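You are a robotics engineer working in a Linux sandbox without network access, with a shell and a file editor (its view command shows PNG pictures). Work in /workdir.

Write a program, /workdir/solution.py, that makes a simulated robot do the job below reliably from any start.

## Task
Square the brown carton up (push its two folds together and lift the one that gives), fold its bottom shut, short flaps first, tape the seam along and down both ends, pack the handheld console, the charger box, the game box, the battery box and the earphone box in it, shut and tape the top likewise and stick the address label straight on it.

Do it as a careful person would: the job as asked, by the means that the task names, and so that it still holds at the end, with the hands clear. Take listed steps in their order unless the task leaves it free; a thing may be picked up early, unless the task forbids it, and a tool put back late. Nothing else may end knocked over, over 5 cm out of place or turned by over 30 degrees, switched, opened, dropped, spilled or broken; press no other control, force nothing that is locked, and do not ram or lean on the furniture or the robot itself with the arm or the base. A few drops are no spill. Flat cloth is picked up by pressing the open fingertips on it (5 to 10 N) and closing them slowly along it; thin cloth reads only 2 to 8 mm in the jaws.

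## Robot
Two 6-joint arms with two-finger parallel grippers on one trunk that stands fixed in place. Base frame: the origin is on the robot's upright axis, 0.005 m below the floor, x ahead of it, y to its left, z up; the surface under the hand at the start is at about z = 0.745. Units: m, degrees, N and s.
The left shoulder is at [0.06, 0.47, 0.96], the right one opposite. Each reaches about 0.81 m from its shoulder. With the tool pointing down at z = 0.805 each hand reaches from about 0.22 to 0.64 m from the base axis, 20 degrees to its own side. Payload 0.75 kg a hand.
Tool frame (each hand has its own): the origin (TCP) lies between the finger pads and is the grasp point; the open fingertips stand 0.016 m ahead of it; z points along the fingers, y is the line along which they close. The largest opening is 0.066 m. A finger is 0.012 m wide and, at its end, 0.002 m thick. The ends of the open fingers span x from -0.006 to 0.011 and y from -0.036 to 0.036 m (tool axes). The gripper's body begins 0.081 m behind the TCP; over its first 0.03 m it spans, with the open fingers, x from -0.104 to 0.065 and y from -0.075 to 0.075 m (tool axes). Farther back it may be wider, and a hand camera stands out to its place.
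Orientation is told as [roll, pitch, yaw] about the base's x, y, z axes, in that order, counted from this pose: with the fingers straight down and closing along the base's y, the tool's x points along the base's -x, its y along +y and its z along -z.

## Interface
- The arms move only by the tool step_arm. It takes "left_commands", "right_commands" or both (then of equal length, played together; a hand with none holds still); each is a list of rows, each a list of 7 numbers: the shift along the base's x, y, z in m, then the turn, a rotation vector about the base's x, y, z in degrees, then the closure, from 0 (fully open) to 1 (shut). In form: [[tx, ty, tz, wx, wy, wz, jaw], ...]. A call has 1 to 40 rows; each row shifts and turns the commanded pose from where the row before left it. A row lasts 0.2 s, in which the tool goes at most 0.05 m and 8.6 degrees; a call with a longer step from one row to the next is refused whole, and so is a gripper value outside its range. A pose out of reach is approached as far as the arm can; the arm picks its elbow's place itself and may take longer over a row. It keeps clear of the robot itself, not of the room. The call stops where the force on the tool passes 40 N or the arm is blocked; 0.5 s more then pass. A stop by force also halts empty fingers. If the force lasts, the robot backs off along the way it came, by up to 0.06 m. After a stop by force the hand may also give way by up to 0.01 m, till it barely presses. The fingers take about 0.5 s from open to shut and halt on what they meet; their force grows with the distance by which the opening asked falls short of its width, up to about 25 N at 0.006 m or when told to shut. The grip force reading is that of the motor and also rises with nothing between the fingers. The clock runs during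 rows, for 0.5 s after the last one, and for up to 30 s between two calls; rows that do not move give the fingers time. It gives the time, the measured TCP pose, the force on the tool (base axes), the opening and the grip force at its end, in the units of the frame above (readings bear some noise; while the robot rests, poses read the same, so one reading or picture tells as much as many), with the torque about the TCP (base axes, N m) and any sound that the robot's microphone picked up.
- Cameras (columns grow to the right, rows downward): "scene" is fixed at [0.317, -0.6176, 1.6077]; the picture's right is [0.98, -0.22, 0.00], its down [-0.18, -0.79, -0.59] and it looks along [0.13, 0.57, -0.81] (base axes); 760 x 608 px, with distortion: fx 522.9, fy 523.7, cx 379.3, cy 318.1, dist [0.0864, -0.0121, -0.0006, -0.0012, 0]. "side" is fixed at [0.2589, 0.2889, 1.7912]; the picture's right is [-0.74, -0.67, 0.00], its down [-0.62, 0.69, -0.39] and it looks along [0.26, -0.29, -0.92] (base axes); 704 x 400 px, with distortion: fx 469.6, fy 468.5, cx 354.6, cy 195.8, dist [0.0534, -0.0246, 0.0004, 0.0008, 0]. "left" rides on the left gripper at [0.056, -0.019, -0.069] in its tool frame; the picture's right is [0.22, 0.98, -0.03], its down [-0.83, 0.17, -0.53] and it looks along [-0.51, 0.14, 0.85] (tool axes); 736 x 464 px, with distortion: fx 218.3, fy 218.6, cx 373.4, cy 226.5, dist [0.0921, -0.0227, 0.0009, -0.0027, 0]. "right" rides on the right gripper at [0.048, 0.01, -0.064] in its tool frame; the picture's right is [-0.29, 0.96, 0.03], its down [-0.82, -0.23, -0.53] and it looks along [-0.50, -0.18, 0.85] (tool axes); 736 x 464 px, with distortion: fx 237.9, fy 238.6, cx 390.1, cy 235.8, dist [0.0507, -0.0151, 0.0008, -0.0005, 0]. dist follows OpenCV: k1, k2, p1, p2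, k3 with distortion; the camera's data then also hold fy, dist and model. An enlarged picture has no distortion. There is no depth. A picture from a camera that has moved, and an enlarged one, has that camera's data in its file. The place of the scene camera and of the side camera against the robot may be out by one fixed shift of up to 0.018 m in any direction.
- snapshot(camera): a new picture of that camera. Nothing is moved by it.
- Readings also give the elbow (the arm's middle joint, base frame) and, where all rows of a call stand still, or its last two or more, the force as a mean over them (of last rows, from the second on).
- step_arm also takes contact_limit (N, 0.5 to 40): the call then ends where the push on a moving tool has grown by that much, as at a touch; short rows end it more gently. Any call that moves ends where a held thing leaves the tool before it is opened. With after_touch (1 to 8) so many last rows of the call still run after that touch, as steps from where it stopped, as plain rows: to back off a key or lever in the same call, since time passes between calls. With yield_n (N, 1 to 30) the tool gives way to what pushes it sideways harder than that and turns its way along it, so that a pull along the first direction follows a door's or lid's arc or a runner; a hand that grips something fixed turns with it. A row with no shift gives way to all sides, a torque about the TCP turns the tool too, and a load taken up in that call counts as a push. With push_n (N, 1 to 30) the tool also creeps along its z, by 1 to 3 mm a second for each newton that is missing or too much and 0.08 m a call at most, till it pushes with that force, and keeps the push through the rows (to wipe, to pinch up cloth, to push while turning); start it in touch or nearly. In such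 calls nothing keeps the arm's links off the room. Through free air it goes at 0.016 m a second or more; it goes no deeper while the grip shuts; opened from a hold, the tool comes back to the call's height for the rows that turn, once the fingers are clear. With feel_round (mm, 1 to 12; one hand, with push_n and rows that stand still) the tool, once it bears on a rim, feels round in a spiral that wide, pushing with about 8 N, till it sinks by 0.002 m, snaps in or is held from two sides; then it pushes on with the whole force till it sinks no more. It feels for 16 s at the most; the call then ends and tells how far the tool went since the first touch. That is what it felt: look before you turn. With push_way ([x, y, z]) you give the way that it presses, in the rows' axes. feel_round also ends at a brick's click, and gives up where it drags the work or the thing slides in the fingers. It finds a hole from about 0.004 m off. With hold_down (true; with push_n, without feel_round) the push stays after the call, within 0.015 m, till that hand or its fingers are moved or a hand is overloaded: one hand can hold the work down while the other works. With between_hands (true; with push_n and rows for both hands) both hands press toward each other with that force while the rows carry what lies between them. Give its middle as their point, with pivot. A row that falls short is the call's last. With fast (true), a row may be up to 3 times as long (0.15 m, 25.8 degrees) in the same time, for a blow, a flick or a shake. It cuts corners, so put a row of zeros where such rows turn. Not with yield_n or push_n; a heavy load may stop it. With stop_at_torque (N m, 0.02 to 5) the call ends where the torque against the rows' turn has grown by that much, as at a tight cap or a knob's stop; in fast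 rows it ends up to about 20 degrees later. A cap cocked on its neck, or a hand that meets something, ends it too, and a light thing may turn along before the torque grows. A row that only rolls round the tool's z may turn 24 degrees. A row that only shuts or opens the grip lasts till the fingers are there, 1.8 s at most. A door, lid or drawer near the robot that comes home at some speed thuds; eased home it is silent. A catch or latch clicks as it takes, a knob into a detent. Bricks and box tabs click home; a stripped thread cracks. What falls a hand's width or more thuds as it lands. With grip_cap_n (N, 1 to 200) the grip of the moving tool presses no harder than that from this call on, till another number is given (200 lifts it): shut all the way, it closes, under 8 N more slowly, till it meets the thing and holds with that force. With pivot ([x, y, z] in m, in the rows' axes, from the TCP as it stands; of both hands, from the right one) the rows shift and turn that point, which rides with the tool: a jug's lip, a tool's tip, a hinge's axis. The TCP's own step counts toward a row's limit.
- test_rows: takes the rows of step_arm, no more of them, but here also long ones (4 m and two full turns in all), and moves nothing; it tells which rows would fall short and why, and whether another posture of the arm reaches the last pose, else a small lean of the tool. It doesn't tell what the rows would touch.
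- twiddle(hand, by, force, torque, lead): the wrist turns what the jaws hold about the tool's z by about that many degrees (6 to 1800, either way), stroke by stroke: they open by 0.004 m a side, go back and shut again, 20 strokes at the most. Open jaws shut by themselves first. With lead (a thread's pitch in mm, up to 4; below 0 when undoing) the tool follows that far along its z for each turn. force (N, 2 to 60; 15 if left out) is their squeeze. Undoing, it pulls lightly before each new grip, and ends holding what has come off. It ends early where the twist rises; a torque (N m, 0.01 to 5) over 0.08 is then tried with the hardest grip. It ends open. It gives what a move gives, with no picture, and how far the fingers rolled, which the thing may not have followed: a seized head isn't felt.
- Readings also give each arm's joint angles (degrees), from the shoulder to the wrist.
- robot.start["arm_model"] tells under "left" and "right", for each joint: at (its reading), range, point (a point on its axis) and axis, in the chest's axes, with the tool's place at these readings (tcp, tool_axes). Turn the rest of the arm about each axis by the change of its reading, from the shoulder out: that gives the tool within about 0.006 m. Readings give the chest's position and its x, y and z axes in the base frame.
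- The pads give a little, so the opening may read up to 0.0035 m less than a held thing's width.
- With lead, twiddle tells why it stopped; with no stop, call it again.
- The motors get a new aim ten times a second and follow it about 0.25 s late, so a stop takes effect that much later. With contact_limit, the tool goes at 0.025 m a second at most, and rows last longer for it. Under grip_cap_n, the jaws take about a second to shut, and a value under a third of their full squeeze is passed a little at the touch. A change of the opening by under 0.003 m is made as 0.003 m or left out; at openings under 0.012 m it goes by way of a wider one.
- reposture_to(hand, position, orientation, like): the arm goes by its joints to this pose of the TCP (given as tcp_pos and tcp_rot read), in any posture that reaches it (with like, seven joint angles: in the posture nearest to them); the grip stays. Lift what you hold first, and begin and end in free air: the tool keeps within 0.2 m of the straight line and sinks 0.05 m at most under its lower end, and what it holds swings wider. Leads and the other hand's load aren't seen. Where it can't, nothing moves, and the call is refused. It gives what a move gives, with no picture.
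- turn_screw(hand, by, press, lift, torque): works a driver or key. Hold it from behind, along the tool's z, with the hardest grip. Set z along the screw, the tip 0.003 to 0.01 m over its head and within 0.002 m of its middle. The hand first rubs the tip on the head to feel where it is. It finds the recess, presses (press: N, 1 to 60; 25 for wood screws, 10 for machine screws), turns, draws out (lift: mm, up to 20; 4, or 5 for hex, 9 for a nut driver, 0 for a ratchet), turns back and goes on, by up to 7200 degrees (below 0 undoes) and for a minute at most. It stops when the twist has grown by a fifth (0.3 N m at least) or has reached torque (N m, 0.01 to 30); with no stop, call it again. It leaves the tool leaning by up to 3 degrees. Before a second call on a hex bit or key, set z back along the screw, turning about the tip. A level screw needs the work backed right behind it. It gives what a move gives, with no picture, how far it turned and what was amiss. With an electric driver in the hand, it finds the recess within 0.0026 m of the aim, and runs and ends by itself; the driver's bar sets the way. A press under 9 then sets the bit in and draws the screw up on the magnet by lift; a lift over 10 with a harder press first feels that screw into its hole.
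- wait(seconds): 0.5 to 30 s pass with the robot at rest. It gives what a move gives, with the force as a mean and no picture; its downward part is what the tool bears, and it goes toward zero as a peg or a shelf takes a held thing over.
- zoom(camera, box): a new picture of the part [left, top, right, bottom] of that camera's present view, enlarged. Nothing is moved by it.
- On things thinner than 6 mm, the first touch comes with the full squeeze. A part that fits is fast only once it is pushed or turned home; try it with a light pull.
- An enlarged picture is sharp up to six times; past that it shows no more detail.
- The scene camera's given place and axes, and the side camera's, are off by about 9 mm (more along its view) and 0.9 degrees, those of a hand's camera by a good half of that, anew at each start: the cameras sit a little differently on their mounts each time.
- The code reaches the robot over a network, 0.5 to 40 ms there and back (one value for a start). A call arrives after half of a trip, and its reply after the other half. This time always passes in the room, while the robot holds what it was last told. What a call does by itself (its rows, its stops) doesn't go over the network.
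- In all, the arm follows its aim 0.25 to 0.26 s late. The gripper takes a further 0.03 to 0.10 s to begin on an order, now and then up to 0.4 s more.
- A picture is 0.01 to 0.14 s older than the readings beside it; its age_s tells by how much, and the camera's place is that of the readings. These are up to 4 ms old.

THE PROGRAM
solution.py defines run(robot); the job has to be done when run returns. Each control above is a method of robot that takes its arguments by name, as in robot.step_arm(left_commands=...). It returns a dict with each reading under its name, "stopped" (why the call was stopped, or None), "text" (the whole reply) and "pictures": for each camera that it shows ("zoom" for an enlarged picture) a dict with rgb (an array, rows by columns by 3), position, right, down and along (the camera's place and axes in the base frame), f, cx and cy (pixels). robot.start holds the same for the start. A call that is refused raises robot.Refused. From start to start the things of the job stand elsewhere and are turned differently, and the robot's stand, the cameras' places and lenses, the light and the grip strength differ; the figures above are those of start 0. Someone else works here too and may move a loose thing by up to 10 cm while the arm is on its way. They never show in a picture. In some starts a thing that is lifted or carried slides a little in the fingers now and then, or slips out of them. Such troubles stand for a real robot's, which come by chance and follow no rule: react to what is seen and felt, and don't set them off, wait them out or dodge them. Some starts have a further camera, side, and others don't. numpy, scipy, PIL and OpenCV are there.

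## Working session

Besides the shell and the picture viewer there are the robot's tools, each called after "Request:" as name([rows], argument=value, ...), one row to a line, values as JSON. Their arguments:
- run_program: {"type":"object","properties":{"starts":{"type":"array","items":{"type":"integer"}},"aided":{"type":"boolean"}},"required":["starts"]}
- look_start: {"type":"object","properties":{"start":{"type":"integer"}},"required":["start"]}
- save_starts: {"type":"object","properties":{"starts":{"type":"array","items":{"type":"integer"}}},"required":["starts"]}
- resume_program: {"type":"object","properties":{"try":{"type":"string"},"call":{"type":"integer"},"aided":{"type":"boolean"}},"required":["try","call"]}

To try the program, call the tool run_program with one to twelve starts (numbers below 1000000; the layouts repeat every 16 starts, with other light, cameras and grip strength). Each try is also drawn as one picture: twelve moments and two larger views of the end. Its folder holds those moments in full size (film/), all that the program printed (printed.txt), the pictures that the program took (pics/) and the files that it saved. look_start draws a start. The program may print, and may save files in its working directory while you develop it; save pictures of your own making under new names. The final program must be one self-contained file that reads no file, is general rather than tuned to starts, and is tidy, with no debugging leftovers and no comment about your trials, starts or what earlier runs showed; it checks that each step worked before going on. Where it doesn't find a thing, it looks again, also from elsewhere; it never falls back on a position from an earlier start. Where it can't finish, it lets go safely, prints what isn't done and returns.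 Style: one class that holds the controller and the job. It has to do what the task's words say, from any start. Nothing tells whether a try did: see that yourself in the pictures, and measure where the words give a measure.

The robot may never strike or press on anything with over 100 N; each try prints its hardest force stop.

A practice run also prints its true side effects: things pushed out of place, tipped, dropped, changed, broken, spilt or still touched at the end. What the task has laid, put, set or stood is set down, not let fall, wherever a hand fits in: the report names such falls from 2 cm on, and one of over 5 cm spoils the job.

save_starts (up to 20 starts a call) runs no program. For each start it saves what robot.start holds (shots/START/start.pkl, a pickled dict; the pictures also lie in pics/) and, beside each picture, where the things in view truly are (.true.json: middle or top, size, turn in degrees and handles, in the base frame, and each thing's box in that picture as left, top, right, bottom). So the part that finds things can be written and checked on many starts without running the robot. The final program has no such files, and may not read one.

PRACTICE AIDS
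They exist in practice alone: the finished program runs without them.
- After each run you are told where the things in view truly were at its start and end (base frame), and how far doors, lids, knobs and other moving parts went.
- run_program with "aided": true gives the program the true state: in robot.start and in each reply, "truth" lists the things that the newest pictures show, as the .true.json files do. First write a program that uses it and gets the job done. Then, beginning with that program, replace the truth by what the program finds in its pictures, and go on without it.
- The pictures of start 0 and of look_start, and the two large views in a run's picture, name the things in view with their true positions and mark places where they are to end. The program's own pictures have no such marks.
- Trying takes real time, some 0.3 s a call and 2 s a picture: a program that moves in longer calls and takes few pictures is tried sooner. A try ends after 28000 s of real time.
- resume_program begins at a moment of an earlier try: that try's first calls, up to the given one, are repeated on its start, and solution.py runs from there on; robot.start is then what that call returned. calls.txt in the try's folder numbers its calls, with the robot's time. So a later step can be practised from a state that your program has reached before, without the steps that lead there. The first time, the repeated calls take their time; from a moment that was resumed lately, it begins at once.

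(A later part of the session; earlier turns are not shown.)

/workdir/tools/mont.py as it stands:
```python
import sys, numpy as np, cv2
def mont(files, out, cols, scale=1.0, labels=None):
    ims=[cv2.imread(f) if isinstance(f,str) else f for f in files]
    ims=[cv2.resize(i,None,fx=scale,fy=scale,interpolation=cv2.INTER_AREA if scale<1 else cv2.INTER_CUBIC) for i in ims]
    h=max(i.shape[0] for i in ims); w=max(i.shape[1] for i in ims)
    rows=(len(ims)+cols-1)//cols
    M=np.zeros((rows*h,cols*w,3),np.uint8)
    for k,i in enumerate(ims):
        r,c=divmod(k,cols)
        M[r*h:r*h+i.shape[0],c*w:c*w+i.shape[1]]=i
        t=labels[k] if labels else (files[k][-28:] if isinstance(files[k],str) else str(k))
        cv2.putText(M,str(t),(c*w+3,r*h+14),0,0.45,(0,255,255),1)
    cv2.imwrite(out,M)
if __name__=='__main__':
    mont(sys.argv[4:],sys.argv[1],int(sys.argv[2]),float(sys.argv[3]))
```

View /workdir/tmp/m.png

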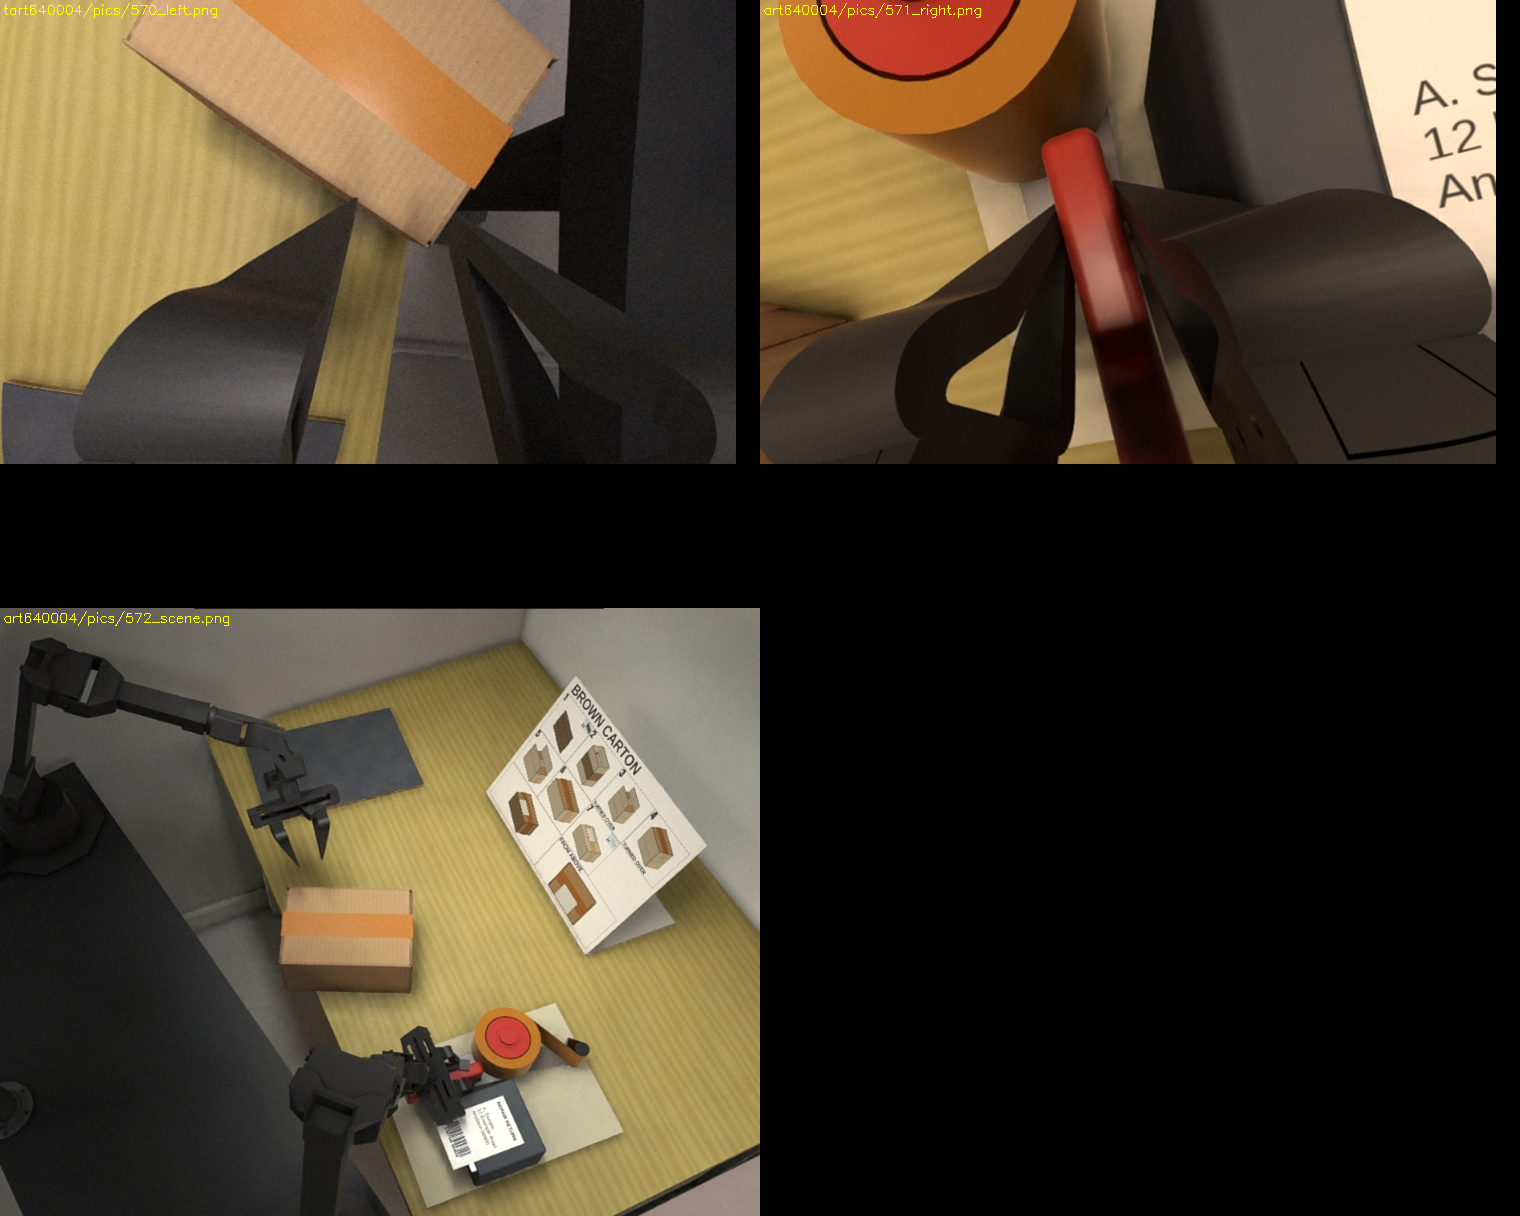

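```bash
cd /workdir && sed -n 1,214p src/d_job.py
```

```text
    # ------------------------------------------------------------------ squaring up

    def achieve(self, step, see, done, failure, tries=4):
        """Repeats a step till it is seen to have worked."""
        while not done():
            if not tries:
                raise RuntimeError(failure)
            tries -= 1
            try:
                step()
            except RuntimeError as mishap:
                failure = str(mishap)
                self.withdraw()
            see()

    def pressing(self, hand, place, force=0, toward=0):
        """The aim of nearly shut fingertips on a level surface; they lean out as far as the reach needs, and toward an obstacle.

        Near the shoulder they lean in, lest the folded arm wedge itself as it drags outward."""
        reach = (place - SHOULDER[hand]) * [1, 1, 0] + toward
        return Aim(place, facing(unit(reach), np.interp(np.linalg.norm(reach), (0.22, 0.47, 0.68, 0.74), (-25, 0, 38, 52))), 0.75, -force * Z)

    def on_table(self, spot, height=0.0):
        """The place above a spot, with the level directions along its heading and to the left of that."""
        return np.array([spot[0], spot[1], self.table + height]), *level(spot[2])

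    def roomiest(self):
        """The spot for the flat carton that leaves the fingers room beside the boards and the tape roll, and the right shoulder strength to lift."""
        def room(spot):
            middle, u, away = self.on_table(spot)
            fingers = np.array([middle + along * u + aside * away for along in (-0.125, 0.273) for aside in (-0.038, 0, 0.038)])
            card = outline(np.r_[(middle + 0.075 * u)[:2], spot[2]], (0.375, 0.25), 9)
            gaps = [outside(board, BOARD, points).min() + spare for board in self.boards for points, spare in ((fingers, 0), (card, 0.012))]
            arm = forward("right", inverse("right", middle + 0.26 * u, facing(-u, -8)))
            strain = (own_weight(arm) + jacobian(arm)[:, :3] @ (29 * u))[1]
            return min(0.024, np.linalg.norm(fingers - roll, axis=1).min() - 0.068, (15 - strain) / 100, 0.59 - np.linalg.norm(fingers[4] - SHOULDER["right"]), *gaps)

        middle, a, b = self.on_table(self.gun)
        roll, best = middle + ROLL @ np.array([a, b, Z]), np.array([0.46, 0.11, -90])
        spots = best + np.mgrid[-0.08:0.03:0.02, -0.05:0.05:0.004, -20:21:4].reshape(3, -1).T
        merits = [room(spot) - np.sum(((spot - best) * [0.8, 0.8, 0.002]) ** 2) for spot in (self.sleeve[:3], *spots)]
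        return self.sleeve[:3] if merits[0] > max(merits) - 0.005 else spots[np.argmax(merits[1:])]

    def make_room(self):
        """Slides the flat carton to where the fingers can get down beside both folds."""
        def pressing(spot, height, force):
            middle, u, _ = self.on_table(spot, height)
            return self.pressing("left", middle - 0.05 * u, force), self.pressing("right", middle + 0.2 * u, force)

        for _ in range(3):
            start, end = self.sleeve[:3], self.roomiest()
            if np.abs((end - start) * [1, 1, 0.002]).max() < 0.005:
                return
            self.fly(*pressing(start, 0.04, 0))
            self.together([pressing(start, 0.01, 0), *[pressing(spot, 0.01, 5) for spot in np.linspace(start, end, 4)],
                           pressing(end, 0.01, 0), pressing(end, 0.05, 0)], speed=0.05, spin=15)
            self.sleeve[:3] = end
            self.see_sleeve()

    def open_sleeve(self):
        """Pushes the two folds together and lifts the right one, which gives."""
        def beside(apart, height, force=0, lift=0.0):
            middle, u, _ = self.on_table(self.sleeve, height)
            return (Aim(middle - (0.117 + apart) * u + lift / 10 * Z, facing(u, 12), 0, force * u - min(force, 10) * Z),
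                    Aim(middle + (0.267 + apart) * u + (lift + 0.001) * Z, facing(-u, -8), 0, -force * u - min(force, 3) * Z))

        self.make_room()
        self.fly(*beside(0.006, 0.08))
        self.fly(*beside(0.006, 0.02), speed=0.1)
        self.together([beside(0.006, 0.001), [Aim(push=-5 * Z)] * 2], speed=0.03)
        heights = [self.pose(hand).place[2] - 0.001 for hand in HANDS]
        if max(heights) > min(self.table + 0.005, min(heights) + 0.0035):
            raise RuntimeError("the fingers are not down beside the folds")
        self.table = np.mean(heights)
        self.together([beside(0, 0.001, 2), beside(0, 0.001, 22)], speed=0.03)
        self.together([beside(0, 0.001, force, lift) for force, lift in ((25, 0.006), (28, 0.012), (29, 0.017), (20, 0.019))], speed=0.015)
        self.together([self.at_folds(self.sleeve, *stage) for stage in ((10, 17), (14, 15), (20, 13))], speed=0.04, spin=15)
        if np.linalg.norm(self.pose("left").place - self.pose("right").place) < 0.36:
            raise RuntimeError("a fold has slipped from the fingers")
        self.raise_sleeve()

    def at_folds(self, spot, angle, force=0, apart=0.0):
        """The aims of the hands at the lower left and the upper right fold of the opened carton."""
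        middle, u, _ = self.on_table(spot)
        foot = middle - (0.117 + apart) * u + max(0.003, angle / 10000) * Z
        top = middle + (0.117 + apart) * u + 0.15 * lean(u, Z, angle) - 0.006 * Z
        way = unit(top - foot)
        return Aim(foot, facing(u, max(12, angle - 48)), 0, force * way), Aim(top, facing(-u, np.interp(angle, (30, 80), (-8, 10))), 0, -force * way)

    def raise_sleeve(self):
        """Raises the walls between both hands and slides the carton, first sideways and then ahead, to where both reach it best."""
        start, rest = self.sleeve[:3], max(self.sleeve[3], 30)
        end = np.array([0.465, np.clip(start[1] - 0.03, 0.04, 0.08), -90])
        self.together([self.at_folds(start + np.clip(2 * share - X, 0, 1) * (end - start), max(angle, rest), force)
                       for angle, force, share in ((30, 10, 0), (40, 8, 0.25), (55, 7, 0.6), (70, 6, 0.9), (82, 5, 1))], speed=0.04, spin=15)
        self.call("wait", seconds=3)
        self.together([self.at_folds(end, max(angle, rest), force) for angle, force in ((65, 2), (50, 1), (36, 0))], speed=0.05)
        self.move(self.shifted("left", 0.1 * Z + 0.02 * Y), self.shifted("right", 0.06 * Z - 0.03 * Y))
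        self.sleeve = np.r_[end, rest]

    def centre_sleeve(self):
        """Sees that the opened carton lies clear of the robot's bench and within both hands' reach."""
        def slide():
            self.fly(*[[aim._replace(place=aim.place + 0.08 * Z), aim] for aim in self.at_folds(self.sleeve, self.sleeve[3], 0, 0.012)], speed=0.12)
            self.raise_sleeve()

        def there():
            return np.all(np.abs(self.sleeve[:3] - (0.478, 0.06, -90)) < (0.026, 0.05, 7))

        self.achieve(slide, self.see_sleeve, there, "the carton does not slide into place")

    def square_sleeve(self):
        """Holds the lowest flap down and bends the walls past square, so that they spring back to square."""
        self.centre_sleeve()
        middle, u, away = self.on_table(self.sleeve)
        flap, holding = middle - 0.113 * away + 0.03 * u, facing(away, 49)

        def at_wall(angle, off=0.0):
            return Aim(middle + (0.116 + off) * u + 0.15 * lean(u, Z, angle) - np.interp(angle, (32, 44), (0.009, 0.018)) * lean(u, Z, max(angle, 90)),
                       facing(-u, np.interp(angle, (55, 125), (8, 45))), 0)

        angle = self.sleeve[3]
        self.fly([Aim(flap - 0.05 * away + 0.14 * Z, holding), Aim(flap - 0.012 * away + 0.03 * Z)], at_wall(angle + 8, 0.035))
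        self.move([Aim(flap + 0.016 * Z), Aim(flap + 0.01 * Z, push=-13 * Z)], at_wall(angle, 0.012), speed=0.05)
        self.move(right=[at_wall(a) for a in np.linspace(angle, 139, 14)], speed=0.08)
        self.call("wait", seconds=5)
        self.move(right=[at_wall(a) for a in np.linspace(130, 70, 7)])
        self.move([Aim(flap + 0.02 * Z, push=0), Aim(flap + 0.08 * Z - 0.025 * away), Aim(flap + 0.17 * Z - 0.07 * away)], self.shifted("right", 0.05 * u + 0.05 * Z))
        self.sleeve[3] = 88

    def stand_up(self):
        """Takes the lying carton by its upper near flap and stands it on its far end."""
        middle, u, away = self.on_table(self.sleeve)
        edge = middle + (self.rim - DEEP / 2) * away
        flap, axes = middle + SHORT * lean(u, Z, self.sleeve[3]) + 0.002 * Z - 0.1 * away - 0.015 * u, tool(lean(away, u, 32), Z)

        def carried(angle, lift):
            end, _, across = self.on_table(ABREAST)
            share = angle / 90
            turned = turn((share * (ABREAST[2] - self.sleeve[2]) + 10 * np.sin(np.pi * share)) * Z) @ turn(-1.02 * angle * u)
            return Aim(edge + share * (end - (SHORT / 2 + 0.009) * across - edge) + lift * Z + turned @ (flap - edge), turned @ axes)

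        self.fly([Aim(flap - 0.06 * away + 0.07 * Z, axes, 0.2), Aim(flap - 0.046 * away)])
        self.move(Aim(flap), speed=0.07)
        self.clasp("left", "the flap", 0.004, 0.003)
        self.move([carried(*stage) for stage in ((15, 0), (40, 0), (65, 0.01), (90, 0.03))])
        self.move(carried(90, 0.003), speed=0.05)
        self.release("left")
        self.move(self.shifted("left", 0.05 * Z - 0.04 * u, 0.2))

    # ------------------------------------------------------------------ flaps

    def fold_short_flaps(self):
        """Folds both short flaps at once, then bends them far in so that they stay down."""
        if self.rim == LOW:
            self.bring_to(ABREAST, 2.2)
        middle, e, _ = self.on_table(self.carton, self.rim - 0.002)

        def spread(angle):
            inward = level(self.carton[2] + np.interp(angle, (8, 25), (self.carton[3], 0)))[0]
            return [Aim(middle - side * LONG / 2 * e + 0.058 * lean(Z, side * inward, angle) - 0.005 * lean(side * inward, -Z, angle),
                        facing(side * inward, np.interp(angle, (15, 50), (86, 60))), 0) for side in (1, -1)]

        def pointed(angle, radius=0.055):
            tilt = np.interp(angle, (90, 150), (25, 12))
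            return [Aim(middle - LONG / 2 * way + radius * lean(Z, way, angle) - 0.002 * lean(way, -Z, angle) + 0.02 * np.cross(Z, e),
                        turn(15 * e) @ tool(lean(-Z, way, tilt), -e), 1) for way in (e, -e)]

        self.fly(*[[aim._replace(place=aim.place + 0.05 * Z), aim] for aim in spread(-30)])
        self.together([spread(angle) for angle in range(-15, 40, 10)], speed=0.025)
        self.together([spread(angle) for angle in (*range(45, 100, 10), 95, 95, 70, 45, 20)], speed=0.06)
        self.fly(*pointed(0, 0.085))
        self.together([pointed(angle) for angle in range(20, 151, 10)], speed=0.06)
        self.call("wait", seconds=8)
        self.together([pointed(angle) for angle in range(135, 0, -20)])
        self.carton[3:6] = 0, 84, 84

    def clamp(self, spot, height, apart=0.0, force=0):
        """The aims of the shut hands against the carton's end walls; they lean clear of upright short flaps, and the right one rolls back as far as its reach needs."""
        middle, e, _ = self.on_table(spot, height)

        def against(way, tilt, roll):
            return Aim(middle - (LONG / 2 + 0.004 + apart) * way, turn(roll * e) @ tool(lean(-Z, way, tilt), -e), 1, force * way)

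        rolls = np.arange(12, 61, 4)
        bends = [inverse("right", *against(-e, 44, roll)[:2])[2] for roll in rolls]
        return against(e, 24 if self.carton[4] > 45 else 44, -10), against(-e, 44, np.interp(58, bends, rolls))

    def slide_to(self, spot):
        """Slides and turns the carton between both hands."""
        start, height = self.carton[:3], min(self.rim - 0.023, 0.135)
        self.fly(*map(list, zip(self.clamp(start, height + 0.13, 0.025), self.clamp(start, height, 0.018))))
        self.together([self.clamp(start, height), *[self.clamp(at, height, 0, 10) for at in np.linspace(start, spot, 8)],
                       self.clamp(spot, height), self.clamp(spot, height, 0.02)], speed=0.06, spin=25)
        self.carton[:3] = spot
        self.fly(*self.clamp(spot, height + 0.13, 0.025))

    def bring_to(self, spot, slack=1.0):
        def there():
            return np.all(np.abs(self.carton[:3] - spot) / slack < (0.011, 0.011, 3.5))

        self.achieve(partial(self.slide_to, spot), self.see_carton, there, "the carton does not slide into place")

    def aslant(self):
        """The spot for taping: clear of the gun's board and of the robot's bench, and so near that the right shoulder can lift the gun at both ends."""
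        for y in np.arange(0.414, 0.5, 0.003):
            reach = np.array([np.sqrt(max(0.3 ** 2, 0.535 ** 2 - y ** 2)), y])
            spot = np.r_[SHOULDER["right"][:2] + reach, heading(reach) - 90]
            if outside(self.boards[0], BOARD, outline(spot, (LONG, SHORT))).min() > 0.02:
                break
        return spot

    def fold_long_flaps(self):
```

```bash
cd /workdir && sed -n 540,613p src/d_job.py; cat tools/pic.py; cat tools/job.py
```

```text
        self.fly(right=[self.at_label((0.5, -0.28, -10), 0.26, 25), *[self.at_label(self.label_spot(), height, 6) for height in (0.24, 0.18)]], speed=0.12)

    def see_label_at(self, height, droop):
        """How far (x, y, heading) from its place the label is, which hangs or lies at about that height; None if it is not there."""
        spot = self.label_spot()
        at = self.on_table(spot, height)[0]
        for views, _ in self.looks(at, 0.12, {"left": at + [-0.05, 0.19, 0.17]}):
            found, score = fit(views, label_shape, [*spot, at[2], droop, 0], (0.032, 0.032, 24, 0.006, droop, droop / 2))
            if score > 0.3:
                return found[:3] - spot
        return None

    def stick_label(self):
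        """Lays the label along the seam, holds it with the left hand while the right lets go, and presses it down all over."""
        def see():
            self.label_miss = self.see_label_at(0.18, 22)

        self.bring_to((0.445, 0.01, -67))
        self.achieve(self.fetch_label, see, lambda: self.label_miss is not None, "the label does not come off its feeder")
        swing = np.array([0, 0.002, 2.7])  # as the drooping label flattens out
        spot, (middle, e, _) = self.label_spot() - self.label_miss - swing, self.on_table(self.label_spot(), self.rim + 0.005)
        self.fly(Aim(middle + 0.04 * e + 0.11 * Z, facing(e, 30), 0.3), self.at_label(spot, 0.17, 6))
        self.move(right=self.at_label(spot, 0.12, 6), speed=0.03)
        self.move([Aim(middle + 0.04 * e), Aim(push=-6 * Z)], speed=0.05)
        self.grip("right", 0.85)
        self.move(right=self.at_label(spot, 0.122, 6, 0.04), speed=0.02)
        self.fly(right=[self.at_label(spot, 0.14, 20, 0.06), self.at_label(spot + [0, -0.15, 0], 0.22, 45, 0.06)])
        for jaw, first in ((0.2, 0.048), (0.7, -0.048)):
            for along in np.linspace(first, -first, 7):
                self.move([self.shifted("left", 0.012 * Z), Aim(middle + along * e + 0.012 * Z, jaw=jaw), Aim(middle + along * e), Aim(push=-8 * Z)], speed=0.06)
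        self.move(self.shifted("left", 0.06 * Z))
        self.see_carton()
        miss = self.see_label_at(self.rim + 0.003, 0)
        if miss is None or abs(miss[2]) > 6:
            raise RuntimeError("the label does not lie straight on the carton")

    # ------------------------------------------------------------------ the whole job

    def steps(self):
        """The names of the job's steps, each with what does it."""
        def until(*arguments):
            return partial(self.achieve, *arguments)

        def shutting(end):
            yield f"fold the {end}'s short flaps", until(self.fold_short_flaps, see_short, lambda: all(np.sort(self.carton[4:6]) > (60, 78)), "a short flap stays up")
            yield f"turn the {end}'s seam toward the gun", lambda: self.bring_to(self.aslant())
            yield f"fold the {end}'s long flaps", until(self.fold_long_flaps, see_long, lambda: min(self.carton[6:]) > 25, "a long flap stays up")
            yield f"tape the {end}", until(self.tape, self.see_tape, lambda: self.taped[self.rim], "the tape has gaps", 5)

        see_short, see_long = partial(self.see_carton, short=range(0, 90, 20)), partial(self.see_carton, long=range(-60, 60, 22))
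        yield "survey the room", self.survey
        yield "find the things", self.find_things
        yield "open the carton", until(self.open_sleeve, self.see_sleeve, lambda: self.sleeve[3] > 20, "the carton stays flat")
        yield "square it up", until(self.square_sleeve, self.see_sleeve, lambda: self.sleeve[3] > 78, "the walls spring back")
        yield "stand it up", until(self.stand_up, self.see_rest, lambda: self.upright, "the carton does not stand")
        yield from shutting("bottom")
        yield "turn it over", until(lambda: self.lay_down() if self.upright else self.stand_up(), self.see_rest, lambda: self.upright and self.rim == LOW, "the carton does not turn", 6)
        yield "spread the top flaps", until(self.splay_long_flaps, see_long, lambda: max(self.carton[6:]) < -45, "a long flap stays up")
        yield "find the items", self.see_items
        yield "pack them", until(self.pack_next, self.see_packing, lambda: len(self.packed) == len(ITEMS), "an item does not go in", 18)
        yield from shutting("top")
        yield "stick the label on", self.stick_label
        yield "put the gun back", lambda: self.bring_gun_to(self.gun_home)

    def run(self):
        names, steps = zip(*self.steps())
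        for done, step in enumerate(steps):
            try:
                step()
            except (RuntimeError, self.robot.Refused) as failure:
                print(f"Stopped because {failure}. Not done: {', '.join(names[done:])}.")
                self.withdraw()
                return
        print("The carton is packed, taped and labelled.")
"""pic.py RUN CALL [n] : names of the n pictures taken from that call on"""
import sys,glob
run,call,n=sys.argv[1],int(sys.argv[2]),int((sys.argv[3:]or[1])[0])
calls=[int(l.split()[0]) for l in open(f'/workdir/runs/{run}/calls.txt') if l.split()[-1] in('snapshot','zoom')]
fs=sorted(glob.glob(f'/workdir/runs/{run}/pics/*.png'),key=lambda f:int(f.split('/')[-1].split('_')[0]))[-len(calls):]
print(*[f for c,f in zip(calls,fs) if c>=call][:n])
"""exec: job('RUN/stage') gives an offline Job"""
import pickle
exec(''.join(open('/workdir/src/%s.py'%n).read() for n in 'a_head a2_sight b_core c_see d_job'.split()))
np.set_printoptions(precision=3,suppress=True,linewidth=220)
def job(n): j=Job.__new__(Job); j.__dict__.update(pickle.load(open('/workdir/runs/%s.pkl'%n,'rb'))); return j
box=lambda x,y,z:[[a,b,-c] for a in np.linspace(*x,3) for b in np.linspace(*y,9) for c in z]
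BODY=np.array(box((-.02,.02),(-.076,.076),(.095,.115))+box((.045,.065),(-.02,.02),(.09,.11))+box((-.113,-.06),(-.025,.025),(.11,.155))+box((-.03,.03),(-.03,.03),(.15,.2,.25)))
def gap(P,Q):
    o,a,b=Q[:,0],Q[:,1]-Q[:,0],Q[:,3]-Q[:,0]; D=P[:,None]-o; c=lambda v:np.clip((D*v).sum(-1)/np.maximum((v*v).sum(-1),1e-9),0,1)[...,None]*v
    return np.linalg.norm(D-c(a)-c(b),axis=-1).min()
```

```bash
cd /workdir && for r in 129_start800007 129_start640003; do echo $r; awk '{printf "%s:%s:%s ", $1,$2,substr($NF,1,4)}' runs/$r/calls.txt | tr ' ' '\n' | grep -v step | awk -F: '$2+0>140 && $2+0<300' | tr '\n' ' '; echo; done; grep -n "def see_carton" -A32 src/c_see.py
```

```text
129_start800007
103:145.4:wait 107:156.5:snap 108:156.5:snap 109:156.5:zoom 110:156.6:zoom 119:176.1:snap 120:176.2:snap 121:176.2:zoom 122:176.2:zoom 128:208.0:wait 131:212.8:snap 132:212.8:snap 133:212.8:zoom 134:212.9:zoom 140:246.8:wait 143:251.3:snap 144:251.3:snap 145:251.4:zoom 146:251.4:zoom 152:285.6:wait 155:290.1:snap 156:290.1:snap 157:290.1:zoom 158:290.2:zoom 
129_start640003
110:155.3:wait 114:166.4:snap 115:166.4:snap 116:166.5:zoom 117:166.5:zoom 126:186.1:snap 127:186.1:snap 128:186.2:zoom 129:186.2:zoom 135:218.2:wait 138:222.9:snap 139:223.0:snap 140:223.0:zoom 141:223.1:zoom 147:257.1:wait 150:261.8:snap 151:261.9:snap 152:261.9:zoom 153:262.0:zoom 158:283.1:snap 159:283.1:snap 160:283.2:zoom 161:283.2:zoom 164:299.7:wait 
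70:    def see_carton(self, short=(), long=()):
71-        """Finds the standing carton, whose short and long flaps stand as expected or near one of the given angles."""
72-        shape = partial(carton_shape, table=self.table, rim=self.rim)
73-        rivals = [(index, angle) for index, angles in enumerate((short, short, long, long), 4) for angle in angles]
74-        self.carton = self.find("the carton", shape, self.carton, (0.11, 0.11, 25, 12, 10, 10, 12, 12), 0.14, BOTH_EYES, rivals=rivals)
75-        self.carton[4:] = np.clip(self.carton[4:], -90, 90)
76-
77-    def see_rest(self):
78-        """Finds out whether the squared carton lies or stands, after a try to lay it down or to stand it up."""
79-        rim = LOW if self.taped[TALL] else TALL
80-        height, flaps, doubt = (TALL, 90, 0.03) if self.upright else (rim, 0, -0.03)
81-        for views, wider in self.looks(self.on_table(ABREAST, 0.09)[0], 0.2, BOTH_EYES):
82-            reach = (0.12 + wider, 0.12 + wider, 35)
83-            sleeve, lying = fit(views, partial(sleeve_shape, rim=rim), [*self.sleeve, self.table], (*reach, 15, 0.003))
84-            carton, standing = fit(views, partial(carton_shape, table=self.table, rim=height), [*ABREAST, 0] + [flaps] * 4, (*reach, 15, 10, 10, 10, 10))
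85-            if standing > max(lying + doubt, 0.14):
86-                self.carton, self.rim, self.upright = carton, height, True
87-                return
88-            if lying > 0.14:
89-                self.sleeve, self.rim, self.upright = sleeve[:4], rim, False
90-                return
91-        raise RuntimeError("the carton is not to be seen")
92-
93-    def see_tape(self):
94-        """Looks whether tape lies all along the seam and down both ends."""
95-        self.see_carton(long=(48, 70, 90))
96-        middle, e, across = self.on_table(self.carton, self.rim)
97-        self.fly(self.vantage("left", middle - 0.23 * e + 0.06 * across + 0.17 * Z, middle + 0.06 * e),
98-                 self.vantage("right", middle + 0.23 * e - 0.105 * across + 0.1 * Z, middle + 0.04 * e))
99-        places = [(middle + along * e + 0.004 * Z, Z) for along in np.linspace(-0.103, 0.103, 15)]
100-        places += [(middle + (LONG / 2 + 0.002) * way - depth * Z, way) for way in (e, -e) for depth in (0.008, 0.023, 0.038)]
101-        contrasts = [tape_contrast(self.eye_view(hand), *map(np.array, zip(*places)), across) for hand in HANDS]
102-        self.taped[self.rim] = bool(np.nanmin(np.fmax(*contrasts)) > 0.2)
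```

```bash
cd /workdir && F=""; for c in 119 131 143 155; do F="$F $(python3 tools/pic.py 129_start800007 $c 3)"; done; python3 tools/mont.py tmp/m.png 3 0.6 $F
```

```text
(no output)
```

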